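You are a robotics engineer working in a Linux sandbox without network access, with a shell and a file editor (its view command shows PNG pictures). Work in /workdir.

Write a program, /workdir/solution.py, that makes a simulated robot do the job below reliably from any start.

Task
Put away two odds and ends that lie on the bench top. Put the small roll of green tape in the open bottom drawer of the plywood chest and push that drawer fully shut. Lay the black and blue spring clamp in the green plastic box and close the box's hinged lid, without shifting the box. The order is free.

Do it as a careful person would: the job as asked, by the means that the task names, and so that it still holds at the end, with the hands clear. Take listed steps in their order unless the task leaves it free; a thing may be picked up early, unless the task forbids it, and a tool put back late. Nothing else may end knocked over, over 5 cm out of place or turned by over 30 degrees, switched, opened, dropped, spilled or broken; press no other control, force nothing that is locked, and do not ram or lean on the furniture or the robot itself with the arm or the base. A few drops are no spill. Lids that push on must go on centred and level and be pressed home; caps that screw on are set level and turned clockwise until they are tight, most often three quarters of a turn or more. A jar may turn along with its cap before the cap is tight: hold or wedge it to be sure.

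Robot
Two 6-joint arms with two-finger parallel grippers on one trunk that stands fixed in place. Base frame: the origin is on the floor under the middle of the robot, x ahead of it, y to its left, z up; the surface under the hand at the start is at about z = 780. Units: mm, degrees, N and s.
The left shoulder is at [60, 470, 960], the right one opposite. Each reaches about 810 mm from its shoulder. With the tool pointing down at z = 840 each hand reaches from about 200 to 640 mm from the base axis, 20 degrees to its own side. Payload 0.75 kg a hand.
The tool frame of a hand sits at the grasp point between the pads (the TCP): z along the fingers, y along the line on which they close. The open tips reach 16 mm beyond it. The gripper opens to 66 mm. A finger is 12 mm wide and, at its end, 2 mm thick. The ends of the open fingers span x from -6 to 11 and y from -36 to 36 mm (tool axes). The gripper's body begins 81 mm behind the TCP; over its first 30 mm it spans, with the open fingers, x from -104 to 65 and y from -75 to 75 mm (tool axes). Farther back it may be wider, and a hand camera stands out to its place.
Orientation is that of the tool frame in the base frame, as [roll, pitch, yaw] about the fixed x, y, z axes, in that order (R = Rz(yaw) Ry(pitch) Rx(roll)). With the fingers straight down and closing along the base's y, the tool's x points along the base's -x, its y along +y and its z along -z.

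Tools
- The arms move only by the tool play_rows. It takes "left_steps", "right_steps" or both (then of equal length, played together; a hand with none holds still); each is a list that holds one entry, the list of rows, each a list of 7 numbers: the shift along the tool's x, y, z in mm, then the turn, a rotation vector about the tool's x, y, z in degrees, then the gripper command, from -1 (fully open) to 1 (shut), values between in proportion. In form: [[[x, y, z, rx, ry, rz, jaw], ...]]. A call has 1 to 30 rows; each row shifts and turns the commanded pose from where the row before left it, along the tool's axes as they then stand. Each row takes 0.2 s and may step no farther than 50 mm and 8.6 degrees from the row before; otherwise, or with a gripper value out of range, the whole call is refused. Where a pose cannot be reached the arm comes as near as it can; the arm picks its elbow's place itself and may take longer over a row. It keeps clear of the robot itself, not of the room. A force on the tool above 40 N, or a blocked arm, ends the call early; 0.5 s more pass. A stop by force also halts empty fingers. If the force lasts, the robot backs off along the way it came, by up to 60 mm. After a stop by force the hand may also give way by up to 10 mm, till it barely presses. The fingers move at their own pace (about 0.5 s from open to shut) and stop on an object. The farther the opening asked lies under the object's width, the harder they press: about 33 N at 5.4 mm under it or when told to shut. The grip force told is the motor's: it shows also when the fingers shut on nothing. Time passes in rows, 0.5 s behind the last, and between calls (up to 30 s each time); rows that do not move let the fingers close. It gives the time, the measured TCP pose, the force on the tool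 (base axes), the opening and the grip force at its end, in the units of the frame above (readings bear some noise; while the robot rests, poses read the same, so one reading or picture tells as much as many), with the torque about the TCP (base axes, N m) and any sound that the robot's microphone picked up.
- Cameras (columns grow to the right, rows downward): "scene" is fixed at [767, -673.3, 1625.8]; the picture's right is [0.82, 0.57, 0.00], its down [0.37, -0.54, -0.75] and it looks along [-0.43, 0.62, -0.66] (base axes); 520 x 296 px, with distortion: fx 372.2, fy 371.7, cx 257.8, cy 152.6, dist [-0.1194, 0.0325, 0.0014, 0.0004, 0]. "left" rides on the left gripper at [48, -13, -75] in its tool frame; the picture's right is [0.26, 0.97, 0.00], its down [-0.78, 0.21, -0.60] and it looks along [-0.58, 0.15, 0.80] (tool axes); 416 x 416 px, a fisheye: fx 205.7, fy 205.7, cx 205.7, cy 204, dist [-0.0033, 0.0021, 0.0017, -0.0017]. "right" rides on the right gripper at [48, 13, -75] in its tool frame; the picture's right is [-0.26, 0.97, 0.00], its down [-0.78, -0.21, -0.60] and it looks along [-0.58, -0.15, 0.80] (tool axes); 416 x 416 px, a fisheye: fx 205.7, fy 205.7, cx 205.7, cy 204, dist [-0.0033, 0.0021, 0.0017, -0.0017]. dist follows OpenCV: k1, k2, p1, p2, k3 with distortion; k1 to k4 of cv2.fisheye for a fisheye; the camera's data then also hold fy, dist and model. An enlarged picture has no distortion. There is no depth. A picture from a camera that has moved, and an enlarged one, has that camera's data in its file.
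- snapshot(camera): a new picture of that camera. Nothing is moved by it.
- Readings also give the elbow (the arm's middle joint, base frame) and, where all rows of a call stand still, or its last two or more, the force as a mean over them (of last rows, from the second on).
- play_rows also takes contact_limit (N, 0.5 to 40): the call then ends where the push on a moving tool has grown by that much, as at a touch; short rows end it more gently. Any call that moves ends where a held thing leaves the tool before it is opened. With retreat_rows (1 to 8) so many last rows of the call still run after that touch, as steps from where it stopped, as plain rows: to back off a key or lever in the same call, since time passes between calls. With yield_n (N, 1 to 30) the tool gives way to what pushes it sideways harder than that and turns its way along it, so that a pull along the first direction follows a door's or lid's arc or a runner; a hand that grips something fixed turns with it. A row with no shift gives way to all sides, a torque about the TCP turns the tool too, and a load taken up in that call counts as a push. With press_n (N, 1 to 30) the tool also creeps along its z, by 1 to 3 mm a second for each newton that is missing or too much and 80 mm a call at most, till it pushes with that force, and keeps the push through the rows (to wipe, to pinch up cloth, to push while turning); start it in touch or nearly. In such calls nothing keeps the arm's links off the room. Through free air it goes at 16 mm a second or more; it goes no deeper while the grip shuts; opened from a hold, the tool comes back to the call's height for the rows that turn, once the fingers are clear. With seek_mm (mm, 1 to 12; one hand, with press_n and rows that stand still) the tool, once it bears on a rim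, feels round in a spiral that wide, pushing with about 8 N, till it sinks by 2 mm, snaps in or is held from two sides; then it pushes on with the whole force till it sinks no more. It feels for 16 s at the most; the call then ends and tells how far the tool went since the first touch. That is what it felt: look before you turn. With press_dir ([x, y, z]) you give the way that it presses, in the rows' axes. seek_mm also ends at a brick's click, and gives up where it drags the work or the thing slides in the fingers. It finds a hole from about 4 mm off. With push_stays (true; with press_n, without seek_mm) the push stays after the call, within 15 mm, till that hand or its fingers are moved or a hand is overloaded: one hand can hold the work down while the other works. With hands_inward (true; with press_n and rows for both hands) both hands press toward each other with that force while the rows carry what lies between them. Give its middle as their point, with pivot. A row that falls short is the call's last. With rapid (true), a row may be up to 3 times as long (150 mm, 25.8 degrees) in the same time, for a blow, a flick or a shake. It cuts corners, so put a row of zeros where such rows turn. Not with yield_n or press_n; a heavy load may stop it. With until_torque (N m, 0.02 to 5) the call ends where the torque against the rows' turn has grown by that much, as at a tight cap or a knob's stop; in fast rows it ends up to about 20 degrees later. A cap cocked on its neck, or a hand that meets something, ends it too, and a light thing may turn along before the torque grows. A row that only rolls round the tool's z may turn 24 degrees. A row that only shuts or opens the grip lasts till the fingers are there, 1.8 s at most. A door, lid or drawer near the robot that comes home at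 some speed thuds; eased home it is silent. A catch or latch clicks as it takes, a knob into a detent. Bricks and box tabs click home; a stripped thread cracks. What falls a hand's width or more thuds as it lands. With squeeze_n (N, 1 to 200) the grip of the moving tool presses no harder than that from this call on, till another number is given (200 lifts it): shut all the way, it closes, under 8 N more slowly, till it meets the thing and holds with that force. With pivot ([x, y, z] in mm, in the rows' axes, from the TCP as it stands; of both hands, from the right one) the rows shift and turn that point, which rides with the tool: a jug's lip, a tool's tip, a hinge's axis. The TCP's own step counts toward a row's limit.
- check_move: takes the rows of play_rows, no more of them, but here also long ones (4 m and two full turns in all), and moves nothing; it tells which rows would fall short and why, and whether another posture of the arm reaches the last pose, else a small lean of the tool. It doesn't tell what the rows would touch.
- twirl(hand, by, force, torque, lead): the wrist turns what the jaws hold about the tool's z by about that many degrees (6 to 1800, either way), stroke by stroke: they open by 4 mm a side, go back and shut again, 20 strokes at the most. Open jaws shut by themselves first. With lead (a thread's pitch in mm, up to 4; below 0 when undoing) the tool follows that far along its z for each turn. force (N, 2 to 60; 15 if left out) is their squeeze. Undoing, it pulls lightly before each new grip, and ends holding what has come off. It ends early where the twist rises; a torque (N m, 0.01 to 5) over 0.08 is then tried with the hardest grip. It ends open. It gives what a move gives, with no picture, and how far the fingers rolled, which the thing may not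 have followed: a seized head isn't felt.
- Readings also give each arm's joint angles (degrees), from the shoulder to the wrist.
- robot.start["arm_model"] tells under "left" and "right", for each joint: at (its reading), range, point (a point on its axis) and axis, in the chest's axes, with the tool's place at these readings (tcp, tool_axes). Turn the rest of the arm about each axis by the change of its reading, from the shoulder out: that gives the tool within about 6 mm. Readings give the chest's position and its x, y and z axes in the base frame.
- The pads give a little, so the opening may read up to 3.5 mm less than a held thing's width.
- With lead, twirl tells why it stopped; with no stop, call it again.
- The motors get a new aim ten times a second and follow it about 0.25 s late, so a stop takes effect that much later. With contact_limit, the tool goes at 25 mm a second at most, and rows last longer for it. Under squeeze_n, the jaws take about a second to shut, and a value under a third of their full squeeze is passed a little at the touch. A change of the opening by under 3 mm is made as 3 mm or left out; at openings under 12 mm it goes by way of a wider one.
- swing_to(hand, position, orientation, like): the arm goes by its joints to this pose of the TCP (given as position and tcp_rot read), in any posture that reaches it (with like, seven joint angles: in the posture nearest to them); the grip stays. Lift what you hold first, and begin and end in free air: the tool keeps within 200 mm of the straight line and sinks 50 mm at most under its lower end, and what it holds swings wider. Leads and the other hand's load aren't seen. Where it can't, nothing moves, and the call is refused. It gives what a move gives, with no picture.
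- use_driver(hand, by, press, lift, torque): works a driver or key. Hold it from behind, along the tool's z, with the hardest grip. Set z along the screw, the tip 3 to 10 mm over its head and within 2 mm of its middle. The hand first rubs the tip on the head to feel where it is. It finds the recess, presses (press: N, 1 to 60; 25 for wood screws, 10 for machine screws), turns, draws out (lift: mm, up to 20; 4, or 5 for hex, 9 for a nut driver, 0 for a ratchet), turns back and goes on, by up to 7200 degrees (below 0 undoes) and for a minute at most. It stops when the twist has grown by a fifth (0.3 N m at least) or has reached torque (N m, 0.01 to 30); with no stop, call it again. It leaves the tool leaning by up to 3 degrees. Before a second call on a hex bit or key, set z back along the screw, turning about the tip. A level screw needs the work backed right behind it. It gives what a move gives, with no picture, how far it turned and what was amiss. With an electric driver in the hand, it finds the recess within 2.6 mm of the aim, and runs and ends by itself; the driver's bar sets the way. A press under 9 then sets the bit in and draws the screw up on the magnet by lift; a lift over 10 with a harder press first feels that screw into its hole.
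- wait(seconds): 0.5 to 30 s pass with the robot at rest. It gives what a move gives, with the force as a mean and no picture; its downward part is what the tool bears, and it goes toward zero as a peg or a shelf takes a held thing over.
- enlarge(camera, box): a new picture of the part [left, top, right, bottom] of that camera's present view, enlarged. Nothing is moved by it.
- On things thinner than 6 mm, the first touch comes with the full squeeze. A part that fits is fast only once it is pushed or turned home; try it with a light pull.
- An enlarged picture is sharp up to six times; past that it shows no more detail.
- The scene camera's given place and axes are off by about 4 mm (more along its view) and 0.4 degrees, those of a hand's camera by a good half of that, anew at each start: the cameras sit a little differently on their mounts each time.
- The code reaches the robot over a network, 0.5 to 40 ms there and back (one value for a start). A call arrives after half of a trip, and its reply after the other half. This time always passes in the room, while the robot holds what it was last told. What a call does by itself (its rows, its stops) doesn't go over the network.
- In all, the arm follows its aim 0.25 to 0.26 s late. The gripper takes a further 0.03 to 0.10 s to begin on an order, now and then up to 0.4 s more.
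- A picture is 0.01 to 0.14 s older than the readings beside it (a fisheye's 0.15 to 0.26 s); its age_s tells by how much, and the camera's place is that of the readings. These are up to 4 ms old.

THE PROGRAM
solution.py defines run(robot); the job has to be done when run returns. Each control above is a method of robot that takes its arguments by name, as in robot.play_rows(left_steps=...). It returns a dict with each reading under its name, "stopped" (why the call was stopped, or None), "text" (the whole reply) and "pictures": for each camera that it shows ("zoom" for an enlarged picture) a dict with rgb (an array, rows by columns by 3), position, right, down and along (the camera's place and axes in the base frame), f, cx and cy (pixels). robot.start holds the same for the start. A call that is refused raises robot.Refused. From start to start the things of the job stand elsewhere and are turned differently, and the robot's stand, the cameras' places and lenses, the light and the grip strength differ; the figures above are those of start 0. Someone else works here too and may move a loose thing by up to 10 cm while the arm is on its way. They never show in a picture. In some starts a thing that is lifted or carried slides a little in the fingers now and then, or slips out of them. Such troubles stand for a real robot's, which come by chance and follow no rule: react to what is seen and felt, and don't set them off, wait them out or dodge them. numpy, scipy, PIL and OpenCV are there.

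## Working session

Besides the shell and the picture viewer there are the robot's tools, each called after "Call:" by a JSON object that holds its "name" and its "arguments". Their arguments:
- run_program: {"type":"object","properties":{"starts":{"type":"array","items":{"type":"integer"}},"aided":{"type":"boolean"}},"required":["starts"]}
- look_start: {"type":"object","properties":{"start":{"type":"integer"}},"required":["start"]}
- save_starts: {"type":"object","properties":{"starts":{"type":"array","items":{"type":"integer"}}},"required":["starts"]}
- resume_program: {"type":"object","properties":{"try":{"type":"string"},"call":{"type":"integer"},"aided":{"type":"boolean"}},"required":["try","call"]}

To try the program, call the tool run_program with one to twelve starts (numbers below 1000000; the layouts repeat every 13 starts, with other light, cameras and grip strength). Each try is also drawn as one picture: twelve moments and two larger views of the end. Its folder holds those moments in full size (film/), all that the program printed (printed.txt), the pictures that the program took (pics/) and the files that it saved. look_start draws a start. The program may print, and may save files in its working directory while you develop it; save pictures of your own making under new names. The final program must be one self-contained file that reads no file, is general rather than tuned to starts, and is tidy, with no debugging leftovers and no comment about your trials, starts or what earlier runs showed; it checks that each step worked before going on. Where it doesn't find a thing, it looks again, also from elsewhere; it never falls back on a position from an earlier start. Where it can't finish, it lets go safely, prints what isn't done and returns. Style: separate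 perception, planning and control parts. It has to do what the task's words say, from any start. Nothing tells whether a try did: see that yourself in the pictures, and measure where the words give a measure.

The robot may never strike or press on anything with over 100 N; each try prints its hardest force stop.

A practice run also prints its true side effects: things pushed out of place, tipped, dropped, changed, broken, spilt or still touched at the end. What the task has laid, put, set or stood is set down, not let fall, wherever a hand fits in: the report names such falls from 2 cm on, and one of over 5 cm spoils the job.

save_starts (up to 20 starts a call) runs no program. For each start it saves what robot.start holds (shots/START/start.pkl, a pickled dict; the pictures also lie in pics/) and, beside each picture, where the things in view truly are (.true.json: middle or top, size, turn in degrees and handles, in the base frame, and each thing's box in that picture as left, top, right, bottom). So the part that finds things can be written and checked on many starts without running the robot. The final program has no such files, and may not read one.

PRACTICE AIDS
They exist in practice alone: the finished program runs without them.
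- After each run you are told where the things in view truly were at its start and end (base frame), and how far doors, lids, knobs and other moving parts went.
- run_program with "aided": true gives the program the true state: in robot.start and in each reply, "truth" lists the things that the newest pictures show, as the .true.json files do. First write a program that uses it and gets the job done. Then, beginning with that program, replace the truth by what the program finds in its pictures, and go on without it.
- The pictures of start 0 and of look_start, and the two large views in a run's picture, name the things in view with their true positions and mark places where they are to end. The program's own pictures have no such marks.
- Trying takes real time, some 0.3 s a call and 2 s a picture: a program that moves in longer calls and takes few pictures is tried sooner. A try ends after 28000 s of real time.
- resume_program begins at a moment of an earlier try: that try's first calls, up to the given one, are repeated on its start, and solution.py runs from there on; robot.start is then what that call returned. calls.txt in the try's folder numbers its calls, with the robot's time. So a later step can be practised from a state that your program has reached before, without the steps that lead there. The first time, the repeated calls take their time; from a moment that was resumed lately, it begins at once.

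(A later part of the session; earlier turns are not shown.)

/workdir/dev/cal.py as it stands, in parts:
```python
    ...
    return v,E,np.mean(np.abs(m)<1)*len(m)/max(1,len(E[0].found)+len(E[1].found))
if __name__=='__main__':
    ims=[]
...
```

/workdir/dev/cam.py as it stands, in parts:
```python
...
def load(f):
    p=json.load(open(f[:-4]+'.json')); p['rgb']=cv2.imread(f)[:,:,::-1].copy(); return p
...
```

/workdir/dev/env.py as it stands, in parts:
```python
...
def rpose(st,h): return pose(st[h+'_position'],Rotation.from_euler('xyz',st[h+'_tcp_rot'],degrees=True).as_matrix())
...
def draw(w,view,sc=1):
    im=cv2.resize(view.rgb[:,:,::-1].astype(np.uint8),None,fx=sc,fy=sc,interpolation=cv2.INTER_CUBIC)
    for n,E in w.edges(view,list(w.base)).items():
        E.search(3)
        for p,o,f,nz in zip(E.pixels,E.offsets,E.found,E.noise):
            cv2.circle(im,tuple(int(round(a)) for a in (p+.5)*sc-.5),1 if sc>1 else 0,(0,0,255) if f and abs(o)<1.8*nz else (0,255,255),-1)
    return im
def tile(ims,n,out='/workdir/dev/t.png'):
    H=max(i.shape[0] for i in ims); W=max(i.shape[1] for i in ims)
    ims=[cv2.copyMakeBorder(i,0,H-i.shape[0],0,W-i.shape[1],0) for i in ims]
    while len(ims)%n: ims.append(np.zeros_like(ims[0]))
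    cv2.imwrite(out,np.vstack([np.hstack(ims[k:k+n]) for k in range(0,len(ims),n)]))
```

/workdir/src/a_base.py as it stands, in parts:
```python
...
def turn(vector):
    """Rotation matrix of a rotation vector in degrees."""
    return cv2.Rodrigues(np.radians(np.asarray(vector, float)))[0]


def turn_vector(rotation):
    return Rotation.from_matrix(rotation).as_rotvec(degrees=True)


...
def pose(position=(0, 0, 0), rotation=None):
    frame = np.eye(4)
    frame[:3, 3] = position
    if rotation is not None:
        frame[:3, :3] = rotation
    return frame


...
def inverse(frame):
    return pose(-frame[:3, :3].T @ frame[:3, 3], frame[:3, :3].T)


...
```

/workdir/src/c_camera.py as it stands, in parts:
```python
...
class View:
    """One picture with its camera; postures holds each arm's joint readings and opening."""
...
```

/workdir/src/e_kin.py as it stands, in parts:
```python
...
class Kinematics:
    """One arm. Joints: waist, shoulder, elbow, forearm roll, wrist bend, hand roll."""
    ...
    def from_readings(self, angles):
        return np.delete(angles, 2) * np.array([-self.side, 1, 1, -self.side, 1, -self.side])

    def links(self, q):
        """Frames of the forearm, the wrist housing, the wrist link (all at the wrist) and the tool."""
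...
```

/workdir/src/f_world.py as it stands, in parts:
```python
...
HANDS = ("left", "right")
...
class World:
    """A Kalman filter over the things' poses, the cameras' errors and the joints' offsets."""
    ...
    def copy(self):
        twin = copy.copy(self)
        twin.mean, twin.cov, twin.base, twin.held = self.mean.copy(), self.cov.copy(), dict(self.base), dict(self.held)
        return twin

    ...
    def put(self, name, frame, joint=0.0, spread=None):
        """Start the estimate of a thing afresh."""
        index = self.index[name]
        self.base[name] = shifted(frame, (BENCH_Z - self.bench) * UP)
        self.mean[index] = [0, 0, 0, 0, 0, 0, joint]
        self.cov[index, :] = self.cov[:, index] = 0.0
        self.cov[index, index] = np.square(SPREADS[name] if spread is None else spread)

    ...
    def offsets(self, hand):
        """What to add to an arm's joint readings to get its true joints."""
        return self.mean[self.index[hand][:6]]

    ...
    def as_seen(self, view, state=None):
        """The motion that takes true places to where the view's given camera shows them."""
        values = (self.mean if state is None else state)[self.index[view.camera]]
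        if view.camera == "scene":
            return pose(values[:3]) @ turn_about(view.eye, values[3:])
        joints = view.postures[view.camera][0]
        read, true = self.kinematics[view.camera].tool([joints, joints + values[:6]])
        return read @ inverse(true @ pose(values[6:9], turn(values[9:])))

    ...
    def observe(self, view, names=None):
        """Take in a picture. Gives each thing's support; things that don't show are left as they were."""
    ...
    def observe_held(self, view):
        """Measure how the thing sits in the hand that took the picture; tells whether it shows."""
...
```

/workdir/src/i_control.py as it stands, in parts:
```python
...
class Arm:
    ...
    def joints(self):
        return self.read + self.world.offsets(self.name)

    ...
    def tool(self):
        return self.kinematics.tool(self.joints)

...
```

```bash
cd /workdir; wc -l src/*.py | tail -12; cat runs/008_start4/log.txt | cut -c1-200 | head -70; cat > dev/views.py <<'E'
from env import *
# usage: views.py run scale ncols view numbers...   (overlay of the world as it stood after that view)
def load_run(run):
    D=pickle.load(open(f'/workdir/runs/{run}/log.pkl','rb')); K={h:Kinematics(D['start'],h) for h in HANDS}
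    return D,K
def restore(D,K,n):
    e=D['views'][n]; w=World(K); w.mean,w.cov,w.base,w.held=[copy.deepcopy(x) for x in e['world']]
    return w,View(e['camera'],e['picture'],e['postures'])
if __name__=='__main__':
    D,K=load_run(sys.argv[1]); ims=[]; sc=float(sys.argv[2])
    for n in (map(int,sys.argv[4:]) if sys.argv[4:] else range(3,len(D['views']))):
        w,v=restore(D,K,n)
        if w.held and v.camera in w.held:
            w.observe_held(v); nm,g=w.held.pop(v.camera); w.put(nm,K[v.camera].tool(v.postures[v.camera][0]+w.offsets(v.camera))@inverse(g),spread=np.zeros(7))
        w.observe(v)
        k=sc*416/max(v.size); im=draw(w,v,k); cv2.putText(im,str(n),(4,18),0,.6,(0,255,255),2); ims.append(im)
    tile(ims,int(sys.argv[3]))
E
cd dev; python views.py 008_start4 1.2 3
```

```text
  137 src/a_base.py
   91 src/b_models.py
  186 src/c_camera.py
   78 src/e_kin.py
  323 src/f_world.py
    8 src/f_x_floor.py
  177 src/g_room.py
  252 src/h_plan.py
  162 src/i_control.py
  279 src/j_job.py
 1693 total
[0 0s] SURVEY
[0 0s]  obs v0 scene {} 
[0 0s]  find v0 chest True  ch(757,162,780,0d,j260.2)
[0 0s]  find v0 box True  ch(756,158,780,0d,j261.0) bo(377,-88,780,153d,j101.7)
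[0 0s]  find v0 tape True  ch(756,158,780,1d,j261.1) bo(377,-88,780,153d,j101.8) ta(298,351,780)
[0 0s]  find v0 clamp True  ch(756,158,780,1d,j261.1) bo(377,-89,780,153d,j101.8) ta(298,351,780) cl(422,215,780,76d)
[0 0s]  obs v1 left {'ch': 0.66, 'bo': 0.88, 'ta': 0.97, 'cl': 0.8}  ch(757,155,780,1d,j261.1) bo(377,-92,780,153d,j102.8) ta(298,348,780) cl(422,211,780,76d)
[0 0s]  obs v2 right {'ch': 0.92, 'bo': 0.85, 'ta': 0.81, 'cl': 0.93}  ch(756,154,780,1d,j261.5) bo(376,-91,780,154d,j105.0) ta(296,348,780) cl(422,211,780,77d)
[0 0s]  plan viewpoint left margin 46 merit 25 at [ 573.  254. 1056.] tilt 30  
[0 0s]  plan viewpoint right margin 39 merit 21 at [ 523.   41. 1061.] tilt 57  
[1 6s]   r to [ 327. -470. 1157.] miss [-1.2 -2.5 -0.1] F [11.  2. 12.] w65.9 d463 
[2 10s]   l to [ 573.  254. 1056.] miss [ 2.1 -1.6  3.5] F [-3.  0.  3.] w65.9 d542 
[3 10s]  obs v3 left {'ch': 1.0, 'ta': 0.94, 'cl': 0.76}  ch(756,153,781,1d,j261.7) bo(376,-92,781,154d,j105.0) ta(296,345,781) cl(421,209,781,77d)
[3 10s]  plan transfer left margin 15 merit 10 at [630. 164. 836.] tilt 24 InDrawer 
[3 10s] TAKE tape
[3 10s]  route vias 1 lack 0
[4 17s]   l to [314. 331. 858.] miss [-2.8  1.2  3.7] F [ 9. -7. -3.] w35.9 d296 
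[5 17s]  obs v4 left {'ta': 0.97, 'cl': 0.95}  ch(755,154,778,0d,j261.7) bo(375,-89,778,153d,j105.0) ta(297,348,778) cl(422,212,778,77d)
[6 20s]   l to [316. 335. 827.] miss [-0.7 -0.3 -2.3] F [2. 0. 6.] w35.9 d292 
[7 21s]   l to [316. 335. 827.] miss [0.6 0.5 0.2] F [ 1. -0.  6.] w35.9 d292 
[8 23s]   l to [316. 335. 801.] miss [ 0.5  0.3 -0. ] F [ 0. -2.  5.] w35.9 d288 
[9 24s]   opening 0.0 -> 13.3
[10 26s]   l to [316. 335. 856.] miss [-1.   1.4 -0.5] F [  1.   0. -10.] w13.3 d301 
[10 26s] SET_DOWN left
[11 26s]  held v5 True [ 3.1 -0.9 -0.5] [-0.9  0.1 -0. ]
[11 26s]  plan transfer left margin 17 merit 13 at [627. 161. 838.] tilt 23 InDrawer 
[11 26s]  route vias 1 lack 0
[12 33s]   l to [ 652.  158. 1041.] miss [ 1.4  1.7 -4.8] F [-19.  12.  -5.] w13.3 d556 
[13 33s]  held v6 True [-0.1 -0.2  0.1] [-1.3 -0.   0. ]
[13 33s]  obs v6 left {'ch': 0.96}  ch(755,154,778,0d,j261.4) bo(375,-89,778,153d,j104.9) cl(422,212,778,77d)
[14 35s]   l to [ 652.  158. 1042.] miss [ 0.4 -1.5  3.4] F [ 2. -3.  6.] w13.3 d554 
[15 36s]   l to [ 652.  158. 1042.] miss [ 0.6 -0.6  0.5] F [-16.   9.  -4.] w13.3 d555 
[17 44s]   l to [631. 158. 851.] miss [-2.1  1.  -3.4] F [-10.   6.   1.] w13.3 d572 
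[18 46s]   l to [631. 158. 851.] miss [ 1.3 -1.4  2.6] F [ 4. -2.  4.] w13.3 d570 
[19 47s]   l to [631. 158. 851.] miss [-1.1 -0.1 -1.3] F [-23.  13.  -0.] w13.3 d572 
[20 48s]   l to [627. 161. 838.] miss [ 0.7 -1.   0.6] F [ 4. -4.  4.] w13.3 d567 
[21 49s]   opening 27.0 -> 27.3
[23 58s]   l to [ 652.  158. 1042.] miss [-1.3  3.3  5.2] F [ 21. -14.   3.] w27.3 d558 
[24 58s]  obs v7 left {'ch': 0.95}  ch(756,154,779,0d,j261.6) bo(376,-90,779,154d,j104.9) cl(423,211,779,77d) ta(629,181,805)
[24 58s]  find v7 tape False  ch(756,154,779,0d,j261.6) bo(376,-90,779,154d,j104.9) cl(423,211,779,77d) ta(629,181,805)
[24 58s] LOCATE tape
[24 58s]  plan viewpoint left margin 42 merit 26 at [ 590.  204. 1033.] tilt 32  
[25 60s]   l to [ 590.  204. 1033.] miss [ 0.9 -0.6 -1.2] F [ 19. -11.   3.] w65.9 d541 
[26 60s]  obs v8 left {'ch': 0.88, 'ta': 0.85}  ch(756,153,779,1d,j262.1) bo(377,-91,779,154d,j104.9) cl(423,210,779,77d) ta(627,182,805)
[26 60s] SHUT_DRAWER
[26 60s]  plan drawer_push left margin 31 merit 25 at [740. 259. 960.] tilt 85  
[26 60s]  route vias 1 lack 0
[28 70s]   l to [450. 256. 962.] miss [-0.3 -1.6  0.1] F [ 2. -1.  5.] w0.0 d296 
[29 76s]   l to [726. 258. 960.] miss [ 0.2  1.2 -4. ] F [-18.   7.   3.] w0.0 d517 T
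[30 78s]   l to [730. 258. 960.] miss [-1.5  0.7 -4.5] F [-16.   8.   3.] w0.0 d522 T
[31 79s]   l to [734. 259. 960.] miss [-0.4  0.7 -4.5] F [-18.   6.   3.] w0.0 d524 T
[32 81s]   l to [738. 259. 960.] miss [-0.1  0.5 -4.8] F [-18.   8.   3.] w0.0 d528 T
[33 83s]   l to [742. 259. 960.] miss [ 0.2  0.6 -5. ] F [-23.   9.   4.] w0.0 d531 T
[34 84s]   !! stopped in row 4 (left hand): the force on the tool passed its limit at 40 N (the readings are from after the stop); the commanded pose is now the measured one []
[34 84s] SETBACK the left arm was stopped (stopped in row 4 (left hand): the force on the tool passed its limit at 40 N (the readings are from after the stop); the commanded pose is now the measured o
[34 84s]   l to [746. 259. 960.] miss [ 4.   2.8 -4.5] F [ 2. -2.  1.] w0.4 d532 T
[34 84s] Traceback (most recent call last):
  File "solution.py", line 1770, in run
    try: _run(robot)
         ~~~~^^^^^^^
  File "solution.py", line 1691, in run
    shut()
    ~~~~^^
  File "solution.py", line 1719, in g
    r = f(self, *a, **k)
  File "solution.py", line 1653, in shut_drawer
    arm.slide([shifted(tools[-1], depth * inward)], 2.0, touching=True)
    ~~~~~~~~~^^^^^^^^^^^^^^^^^^^^^^^^^^^^^^^^^^^^^^^^^^^^^^^^^^^^^^^^^^
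  File "solution.py", line 1386, in slide
    self.follow(self.kinematics.joints(np.array(way[1:])), pace, touching)
```

View /workdir/dev/t.png

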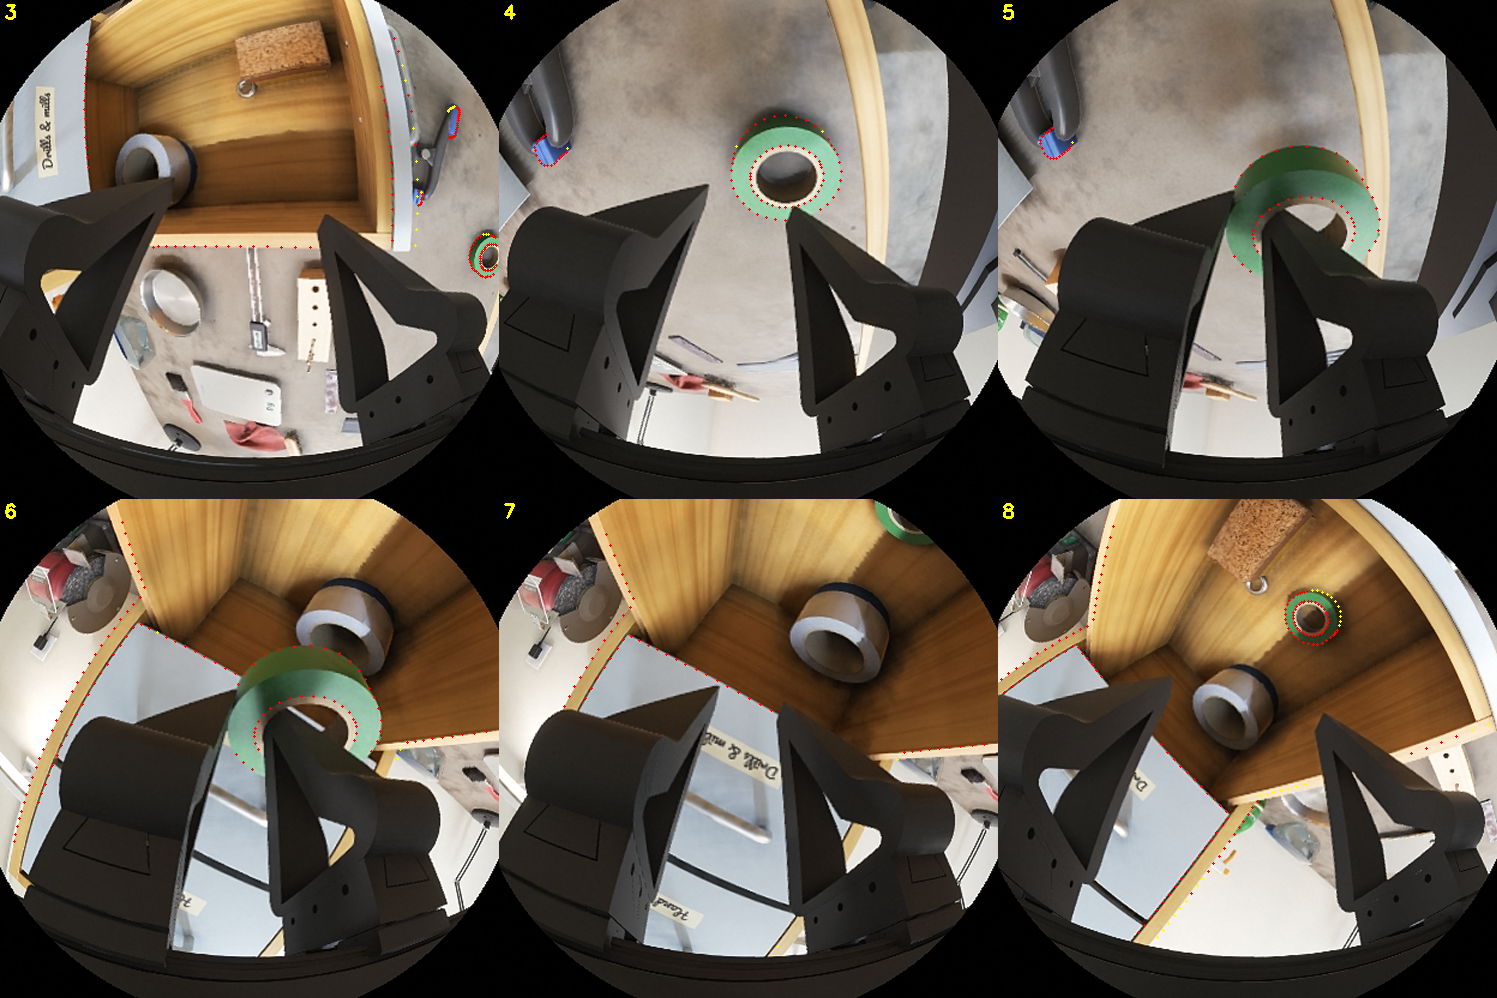

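```bash
cd /workdir/dev; export OMP_NUM_THREADS=1; cat > lag3.py <<'E'
from views import *
from scipy.optimize import least_squares
def torques(K,q,F,M):
    T=K.tool(q+np.vstack([np.zeros(6),.01*np.eye(6)])); Jp=(T[1:,:3,3]-T[0,:3,3])/np.radians(.01)/1000
    Jr=turn_vector(T[1:,:3,:3]@T[0,:3,:3].T)/.01
    return -(Jp@F+Jr@M)
def series(run,h):
    D,K=load_run(run); K=K[h]; st=D['start']; rel=np.eye(4); out=[]; T0=rpose(st,h)
    for tool,k,r,arms in D['calls']:
        if tool!='play_rows' or h+'_steps' not in k: continue
        if r['stopped']: break
        for row in k[h+'_steps'][0]: rel=rel@pose(row[:3],turn(row[3:6]))
        q=K.joints(rpose(r,h)); out.append((rel.copy(),q,torques(K,q,np.array(r[h+'_force']),np.array(r[h+'_torque'])),np.abs(k[h+'_steps'][0][-1][:6]).sum()==0))
    return K,T0,out
if __name__=='__main__':
    np.set_printoptions(precision=2)
    K,T0,out=series(sys.argv[1],sys.argv[2])
    out=[o for o in out if o[3]]
    rel=np.array([o[0] for o in out]); q=np.array([o[1] for o in out]); tau=np.array([o[2] for o in out])
    def U(q):
        fa,ho,li,to=K.links(q); W=fa[...,2,3]; E=W-300*fa[...,2,0]
        return np.stack([E,W,to[...,2,3],to[...,2,0]*100],-1)
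    G=np.stack([(U(q+d)-U(q))/np.radians(.01)/1000 for d in .01*np.eye(6)],1)
    def res(p):
        c=K.joints(T0@pose(p[:3],turn(p[3:6]))@rel,q)
        return ((c-q)-np.degrees((tau+G@p[12:16])/np.exp(p[6:12]))).ravel()
    r=least_squares(res,np.r_[np.zeros(6),np.log([43,265,227,10.4,37,10.4]),5,5,5,0],loss='soft_l1',f_scale=.1)
    p=r.x; print('init',p[:6],'K',np.exp(p[6:12]),'weights',p[12:],'rms',np.sqrt((r.fun.reshape(-1,6)**2).mean(0)))
    c=K.joints(T0@pose(p[:3],turn(p[3:6]))@rel,q)
    for a,b,t,g in zip(c,q,tau,G@p[12:16]): print(b.round(),'c-q',a-b,'tau',t,'grav',g[1:5])
E
python lag3.py 008_start4 left
```

```text
init [ 0.89  0.68 -3.87  0.47 -0.21 -0.03] K [1.52e+53 6.36e+02 1.70e+03 2.26e+03 9.05e+02 4.08e+01] weights [-40.27 -12.71  30.04   1.51] rms [0.13 0.71 0.35 0.18 0.23 0.19]
[-18.  23.  64. -14.  68. -79.] c-q [-0.12  0.16 -0.42  0.06 -0.32 -0.28] tau [ 0.82  1.35  0.09  0.14 -0.82 -0.11] grav [-3.67 -7.63 -1.46 -2.39]
[ -37.    2.  133.   18.   46. -101.] c-q [-0.2  -1.42 -0.07 -0.32  0.45  0.22] tau [ 0.26 -0.1   3.49 -0.16  1.79  0.06] grav [-2.28 -3.84  0.83  0.12]
[ -36.    5.  134.   19.   41. -103.] c-q [-0.2   0.22  0.15 -0.08  0.11 -0.05] tau [-0.44  1.56  1.3  -0.26 -0.34  0.06] grav [-1.53 -3.55  0.74  0.14]
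[ -37.    6.  134.   19.   41. -103.] c-q [-0.35  0.15  0.21  0.11 -0.   -0.18] tau [-0.23  1.33  1.16 -0.18 -0.3   0.04] grav [-1.41 -3.49  0.73  0.17]
[ -37.   10.  135.   21.   36. -106.] c-q [-0.05  0.13  0.31  0.07 -0.17 -0.17] tau [ 0.2   1.31  1.01  0.05 -0.19  0.07] grav [-0.49 -3.09  0.65  0.23]
[ -37.   10.  135.   22.   36. -106.] c-q [ 0.02  0.08  0.3  -0.37 -0.02  0.36] tau [ 0.06  2.78  2.66 -0.13  0.23  0.08] grav [-0.5  -3.11  0.66  0.23]
[ -37.    1.  132.   17.   47. -100.] c-q [-0.06 -1.35 -0.24  0.07  0.17 -0.09] tau [-0.07 -2.41 -1.49  0.14  0.6  -0.02] grav [-2.4  -3.93  0.83  0.1 ]
[-32.  33.  58.  19.  38. -44.] c-q [ 0.2  -0.52  0.47  0.45 -0.87  0.09] tau [-0.8  -0.76 -4.63  0.37 -3.14  0.12] grav [-4.85 -9.76  1.16 -4.3 ]
[-32.  33.  59.  19.  38. -44.] c-q [ 0.08 -0.39  0.52  0.26 -0.52  0.11] tau [ 1.01  3.12  2.56 -0.11  0.9  -0.03] grav [-4.78 -9.7   1.14 -4.24]
[-32.  33.  59.  20.  38. -44.] c-q [-0.1  -0.31 -0.43 -0.03 -0.26 -0.04] tau [-0.51 -0.88 -4.09  0.18 -2.87 -0.04] grav [-4.78 -9.7   1.18 -4.23]
[-30.  52.  50.   5.  52. -32.] c-q [ 0.08 -0.21 -0.36 -0.1   0.11  0.09] tau [-0.12 -0.18 -2.09  0.11 -1.79  0.05] grav [-1.34 -7.59  0.36 -2.49]
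[-30.  52.  51.   5.  52. -31.] c-q [ 0.   -0.13 -0.15 -0.07  0.28  0.4 ] tau [0.02 3.3  2.82 0.06 1.27 0.1 ] grav [-1.22 -7.48  0.37 -2.39]
[-30.  52.  50.   5.  53. -31.] c-q [-0.08 -0.38 -0.18 -0.12 -0.28  0.18] tau [-0.24 -2.69 -6.16  0.05 -4.41 -0.05] grav [-1.25 -7.52  0.37 -2.42]
[-30.  52.  52.   5.  51. -31.] c-q [ 0.    0.13 -0.57 -0.02  0.24  0.32] tau [ 0.8   3.15  2.71  0.03  0.98 -0.04] grav [-1.1  -7.38  0.29 -2.33]
[-30.  52.  52.   5.  52. -31.] c-q [-0.02 -0.15 -0.48  0.03 -0.14  0.27] tau [ 0.08 -2.69 -6.11  0.19 -4.2   0.02] grav [-1.03 -7.32  0.29 -2.27]
[-32.  34.  57.  19.  39. -43.] c-q [ 0.18 -2.68  0.37 -0.19 -0.32  0.16] tau [ 1.62 -0.15  4.64 -0.02  3.61  0.02] grav [-4.65 -9.68  1.17 -4.22]
[-26.  25.  65.  -3.  57. -49.] c-q [ 0.1  -2.13 -0.07  0.08  0.23 -0.21] tau [ 0.51  0.62  5.47  0.16  4.49 -0.03] grav [-4.16 -8.34 -0.37 -3.14]
[ -49.   10.  133.  117.   57. -114.] c-q [-0.13  0.42 -0.1  -0.3   0.45  0.19] tau [ 0.16  1.95  2.04 -0.57 -0.34  0.02] grav [-4.35 -6.88  2.72  4.89]
[ -27.   45.   74.  128.   36. -103.] c-q [ 0.16 -0.03 -0.66  0.14  0.12  0.25] tau [-0.72  2.38 -1.51  0.55 -1.57  0.09] grav [-3.94 -9.78  2.51  4.31]
[ -26.   46.   73.  127.   35. -102.] c-q [ 0.   -0.2  -0.23  0.07  0.45 -0.03] tau [-1.53  2.63 -1.2   0.42 -1.68 -0.05] grav [-3.95 -9.84  2.49  4.25]
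[ -26.   46.   71.  127.   35. -101.] c-q [ 0.07 -0.05 -0.57  0.06  0.24  0.19] tau [-0.55  2.65 -1.22  0.3  -1.62 -0.08] grav [-3.94 -9.86  2.5   4.2 ]
[ -26.   47.   70.  126.   35. -100.] c-q [ 0.09 -0.02 -0.64  0.08  0.13  0.2 ] tau [-1.23  2.82 -1.23  0.43 -1.85 -0.03] grav [-3.93 -9.89  2.51  4.15]
[-26.  47.  69. 125.  34. -99.] c-q [ 0.1   0.1  -0.74  0.3   0.31 -0.07] tau [-1.05  2.97 -1.81  0.46 -1.95 -0.09] grav [-3.93 -9.93  2.51  4.07]
```

```bash
cd /workdir/dev; export OMP_NUM_THREADS=1; cat > lag4.py <<'E'
from views import *
np.set_printoptions(precision=2)
D,K=load_run(sys.argv[1]); h=sys.argv[2]; K=K[h]; st=D['start']; C=rpose(st,h)@pose([0.89,0.68,-3.87],turn([.47,-.21,0])); pq=None
for i,(tool,k,r,arms) in enumerate(D['calls']):
    if tool!='play_rows' or h+'_steps' not in k: continue
    for row in k[h+'_steps'][0]: C=C@pose(row[:3],turn(row[3:6]))
    q=K.joints(rpose(r,h)); qj=K.from_readings(r[h+'_joint angles']); c=K.joints(C,q)
    if pq is not None and 10<i<22: print(i+1,len(k[h+'_steps'][0]),'pose-joints',q-qj,'dc',c-pc,'dq',qj-pq,'c-q',c-qj,'want',arms[h][1]-pq)
    pq,pc=qj,c
print(D['calls'][13][2]['text']); print(D['calls'][13][2]['left_position'],D['views'][6]['picture']['position'])
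for s in (5,7):
    L=pickle.load(open(f'../runs/007_start{s}/log.pkl','rb'))
    print('noise',np.std([l[3]-l[4] for l in L[2:]],0),np.mean([l[3]-l[4] for l in L[2:]],0))
    for a,b in zip(L,L[1:]):
        if b[6]==0: print('creep',b[4]-a[4],b[3]-a[3])
E
python lag4.py 008_start4 left
```

```text
12 29 pose-joints [ 0.05 -0.14  0.2   0.06 -0.14 -0.08] dc [  4.79  32.56 -72.91   2.66  -9.58  56.18] dq [  4.5  31.8 -73.8   2.3  -8.4  56. ] c-q [ 0.24 -0.65  0.65  0.48 -1.01  0.04] want [  4.79  31.96 -73.37   2.13  -8.79  56.25]
14 3 pose-joints [ 0.07 -0.16  0.14 -0.08 -0.1   0.03] dc [ 0.2   0.31  1.08 -0.34 -0.02  0.33] dq [ 0.3  0.2  1.1  0.  -0.4  0.2] c-q [ 0.14 -0.54  0.64  0.14 -0.62  0.17] want [ 0.25  0.16  0.53 -0.04 -0.17  0.25]
15 3 pose-joints [-0.01 -0.14  0.13  0.04 -0.13  0.01] dc [-0.37  0.1  -1.46  0.14  0.73  0.02] dq [-0.1  0.  -0.5  0.3  0.5  0.2] c-q [-0.13 -0.44 -0.33 -0.02 -0.39 -0.01] want [-0.05 -0.04 -0.57 -0.04  0.23  0.05]
16 30 pose-joints [ 0.   -0.08  0.17  0.06 -0.04 -0.1 ] dc [  1.45  16.36  -7.47 -13.34  10.28  12.49] dq [  1.2  16.   -6.9 -13.1   9.3  12.1] c-q [ 0.13 -0.08 -0.9  -0.25  0.59  0.39] want [  1.52  18.46  -8.14 -14.27  13.99  12.27]
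17 8 pose-joints [ 0.05 -0.14  0.17 -0.03 -0.1  -0.01] dc [ 0.3   2.25 -1.03 -1.09  3.93 -0.38] dq [ 0.3  2.5 -1.7 -1.2  4.5 -0.1] c-q [ 0.13 -0.33 -0.23 -0.15  0.03  0.1 ] want [ 0.32  2.46 -1.24 -1.17  4.69  0.17]
18 3 pose-joints [ 0.04 -0.12  0.13  0.07 -0.07 -0.1 ] dc [-0.1   0.1   1.07  0.23  0.29  0.62] dq [0.  0.  0.9 0.1 0.1 0.4] c-q [ 0.03 -0.24 -0.05 -0.02  0.22  0.32] want [ 0.02 -0.04  0.46  0.03  0.19  0.27]
19 3 pose-joints [-0.04  0.01 -0.1   0.06  0.05 -0.09] dc [-0.05  0.08 -1.36 -0.16  0.17 -0.11] dq [ 0.1  0.2 -1.1 -0.1  0.6  0.1] c-q [-0.13 -0.36 -0.31 -0.08 -0.22  0.11] want [ 0.02 -0.04 -0.44 -0.07  0.09 -0.13]
20 5 pose-joints [-0.05 -0.05  0.06  0.05  0.01 -0.1 ] dc [ 0.37  0.45  2.37 -0.7  -1.23  0.44] dq [ 0.3  0.   2.6 -0.8 -1.7  0.3] c-q [-0.06  0.1  -0.54  0.02  0.26  0.24] want [ 0.17  0.42  1.55 -0.65 -0.8   0.11]
21 1 pose-joints [-0.02 -0.17  0.17  0.   -0.11 -0.04] dc [0. 0. 0. 0. 0. 0.] dq [ 0.   0.4 -0.2  0.   0.5  0. ] c-q [-0.06 -0.3  -0.34  0.02 -0.24  0.24] want [-0.05 -0.05  0.06  0.05  0.01 -0.1 ]
22 30 pose-joints [-0.04 -0.06  0.08  0.   -0.03 -0.14] dc [ -2.47 -16.59   5.65  18.24 -14.01 -15.99] dq [ -2.5 -14.2   4.9  18.1 -14.3 -15.3] c-q [-0.03 -2.69  0.41  0.16  0.05 -0.45] want [ -1.85 -19.14   6.33  14.76 -13.57 -12.95]
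time: 34.6
left_position: [648.4, 153.8, 1042.9]
left_tcp_rot: [-157.0, 48.2, -167.2]
left_force: [1.6, -2.8, 5.5]
left_torque: [0.22, 0.23, 0.13]
left_grip_width: 13.3
left_grasp_force: 33.2
left_joint angles: [31.8, 33.4, 0.0, 59.0, -19.3, 38.1, 43.9]
left_elbow: [243.0, 356.9, 1177.9]
right_position: [321.7, -461.6, 1159.8]
right_tcp_rot: [176.6, 7.8, 176.7]
right_force: [3.6, 0.6, 1.5]
right_torque: [-0.01, -0.02, 0.0]
right_grip_width: 65.9
right_grasp_force: 0.1
right_joint angles: [-0.4, -20.7, 0.0, 92.0, 3.0, 100.7, 3.4]
right_elbow: [10.0, -469.9, 1261.9]
left joints allow a turn about the tool's z of: [220.0, -130.0]
chest position: [-0.1, -0.0, 959.9]
chest axes: [[1.0, 0.0, 0.0], [0.0, 1.0, 0.0], [0.0, 0.0, 1.0]]
[648.4, 153.8, 1042.9] [ 559.9  148.5 1066. ]
noise [0.03 0.04 0.06 0.05 0.06 0.06] [-0.01 -0.08  0.12 -0.   -0.08 -0.05]
creep [ 0.   0.  -0.1  0.  -0.2  0. ] [-0.05 -0.   -0.12 -0.01 -0.28 -0.04]
creep [ 0.   0.  -0.2 -0.1 -0.1  0. ] [-0.02 -0.05 -0.18 -0.11 -0.06  0.12]
creep [ 0.   0.  -0.2  0.   0.   0. ] [-0.05 -0.06 -0.09 -0.   -0.13  0.01]
creep [ 0.   0.  -0.3 -0.1 -0.2 -0.1] [-0.05 -0.08 -0.28 -0.03 -0.19 -0.08]
noise [0.04 0.05 0.07 0.05 0.06 0.05] [-0.   -0.11  0.12  0.   -0.04 -0.05]
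creep [ 0.   0.  -0.2 -0.1 -0.1  0. ] [-0.04  0.05 -0.3  -0.    0.05 -0.04]
creep [-0.1  0.  -0.1  0.  -0.2  0. ] [-0.04 -0.07 -0.04 -0.03 -0.24  0.09]
creep [ 0.   0.  -0.1  0.   0.   0. ] [-0.01 -0.02 -0.07 -0.09 -0.12  0.06]
creep [ 0.  -0.1 -0.1 -0.1  0.   0. ] [ 0.05 -0.04 -0.17 -0.12  0.04  0.03]
```

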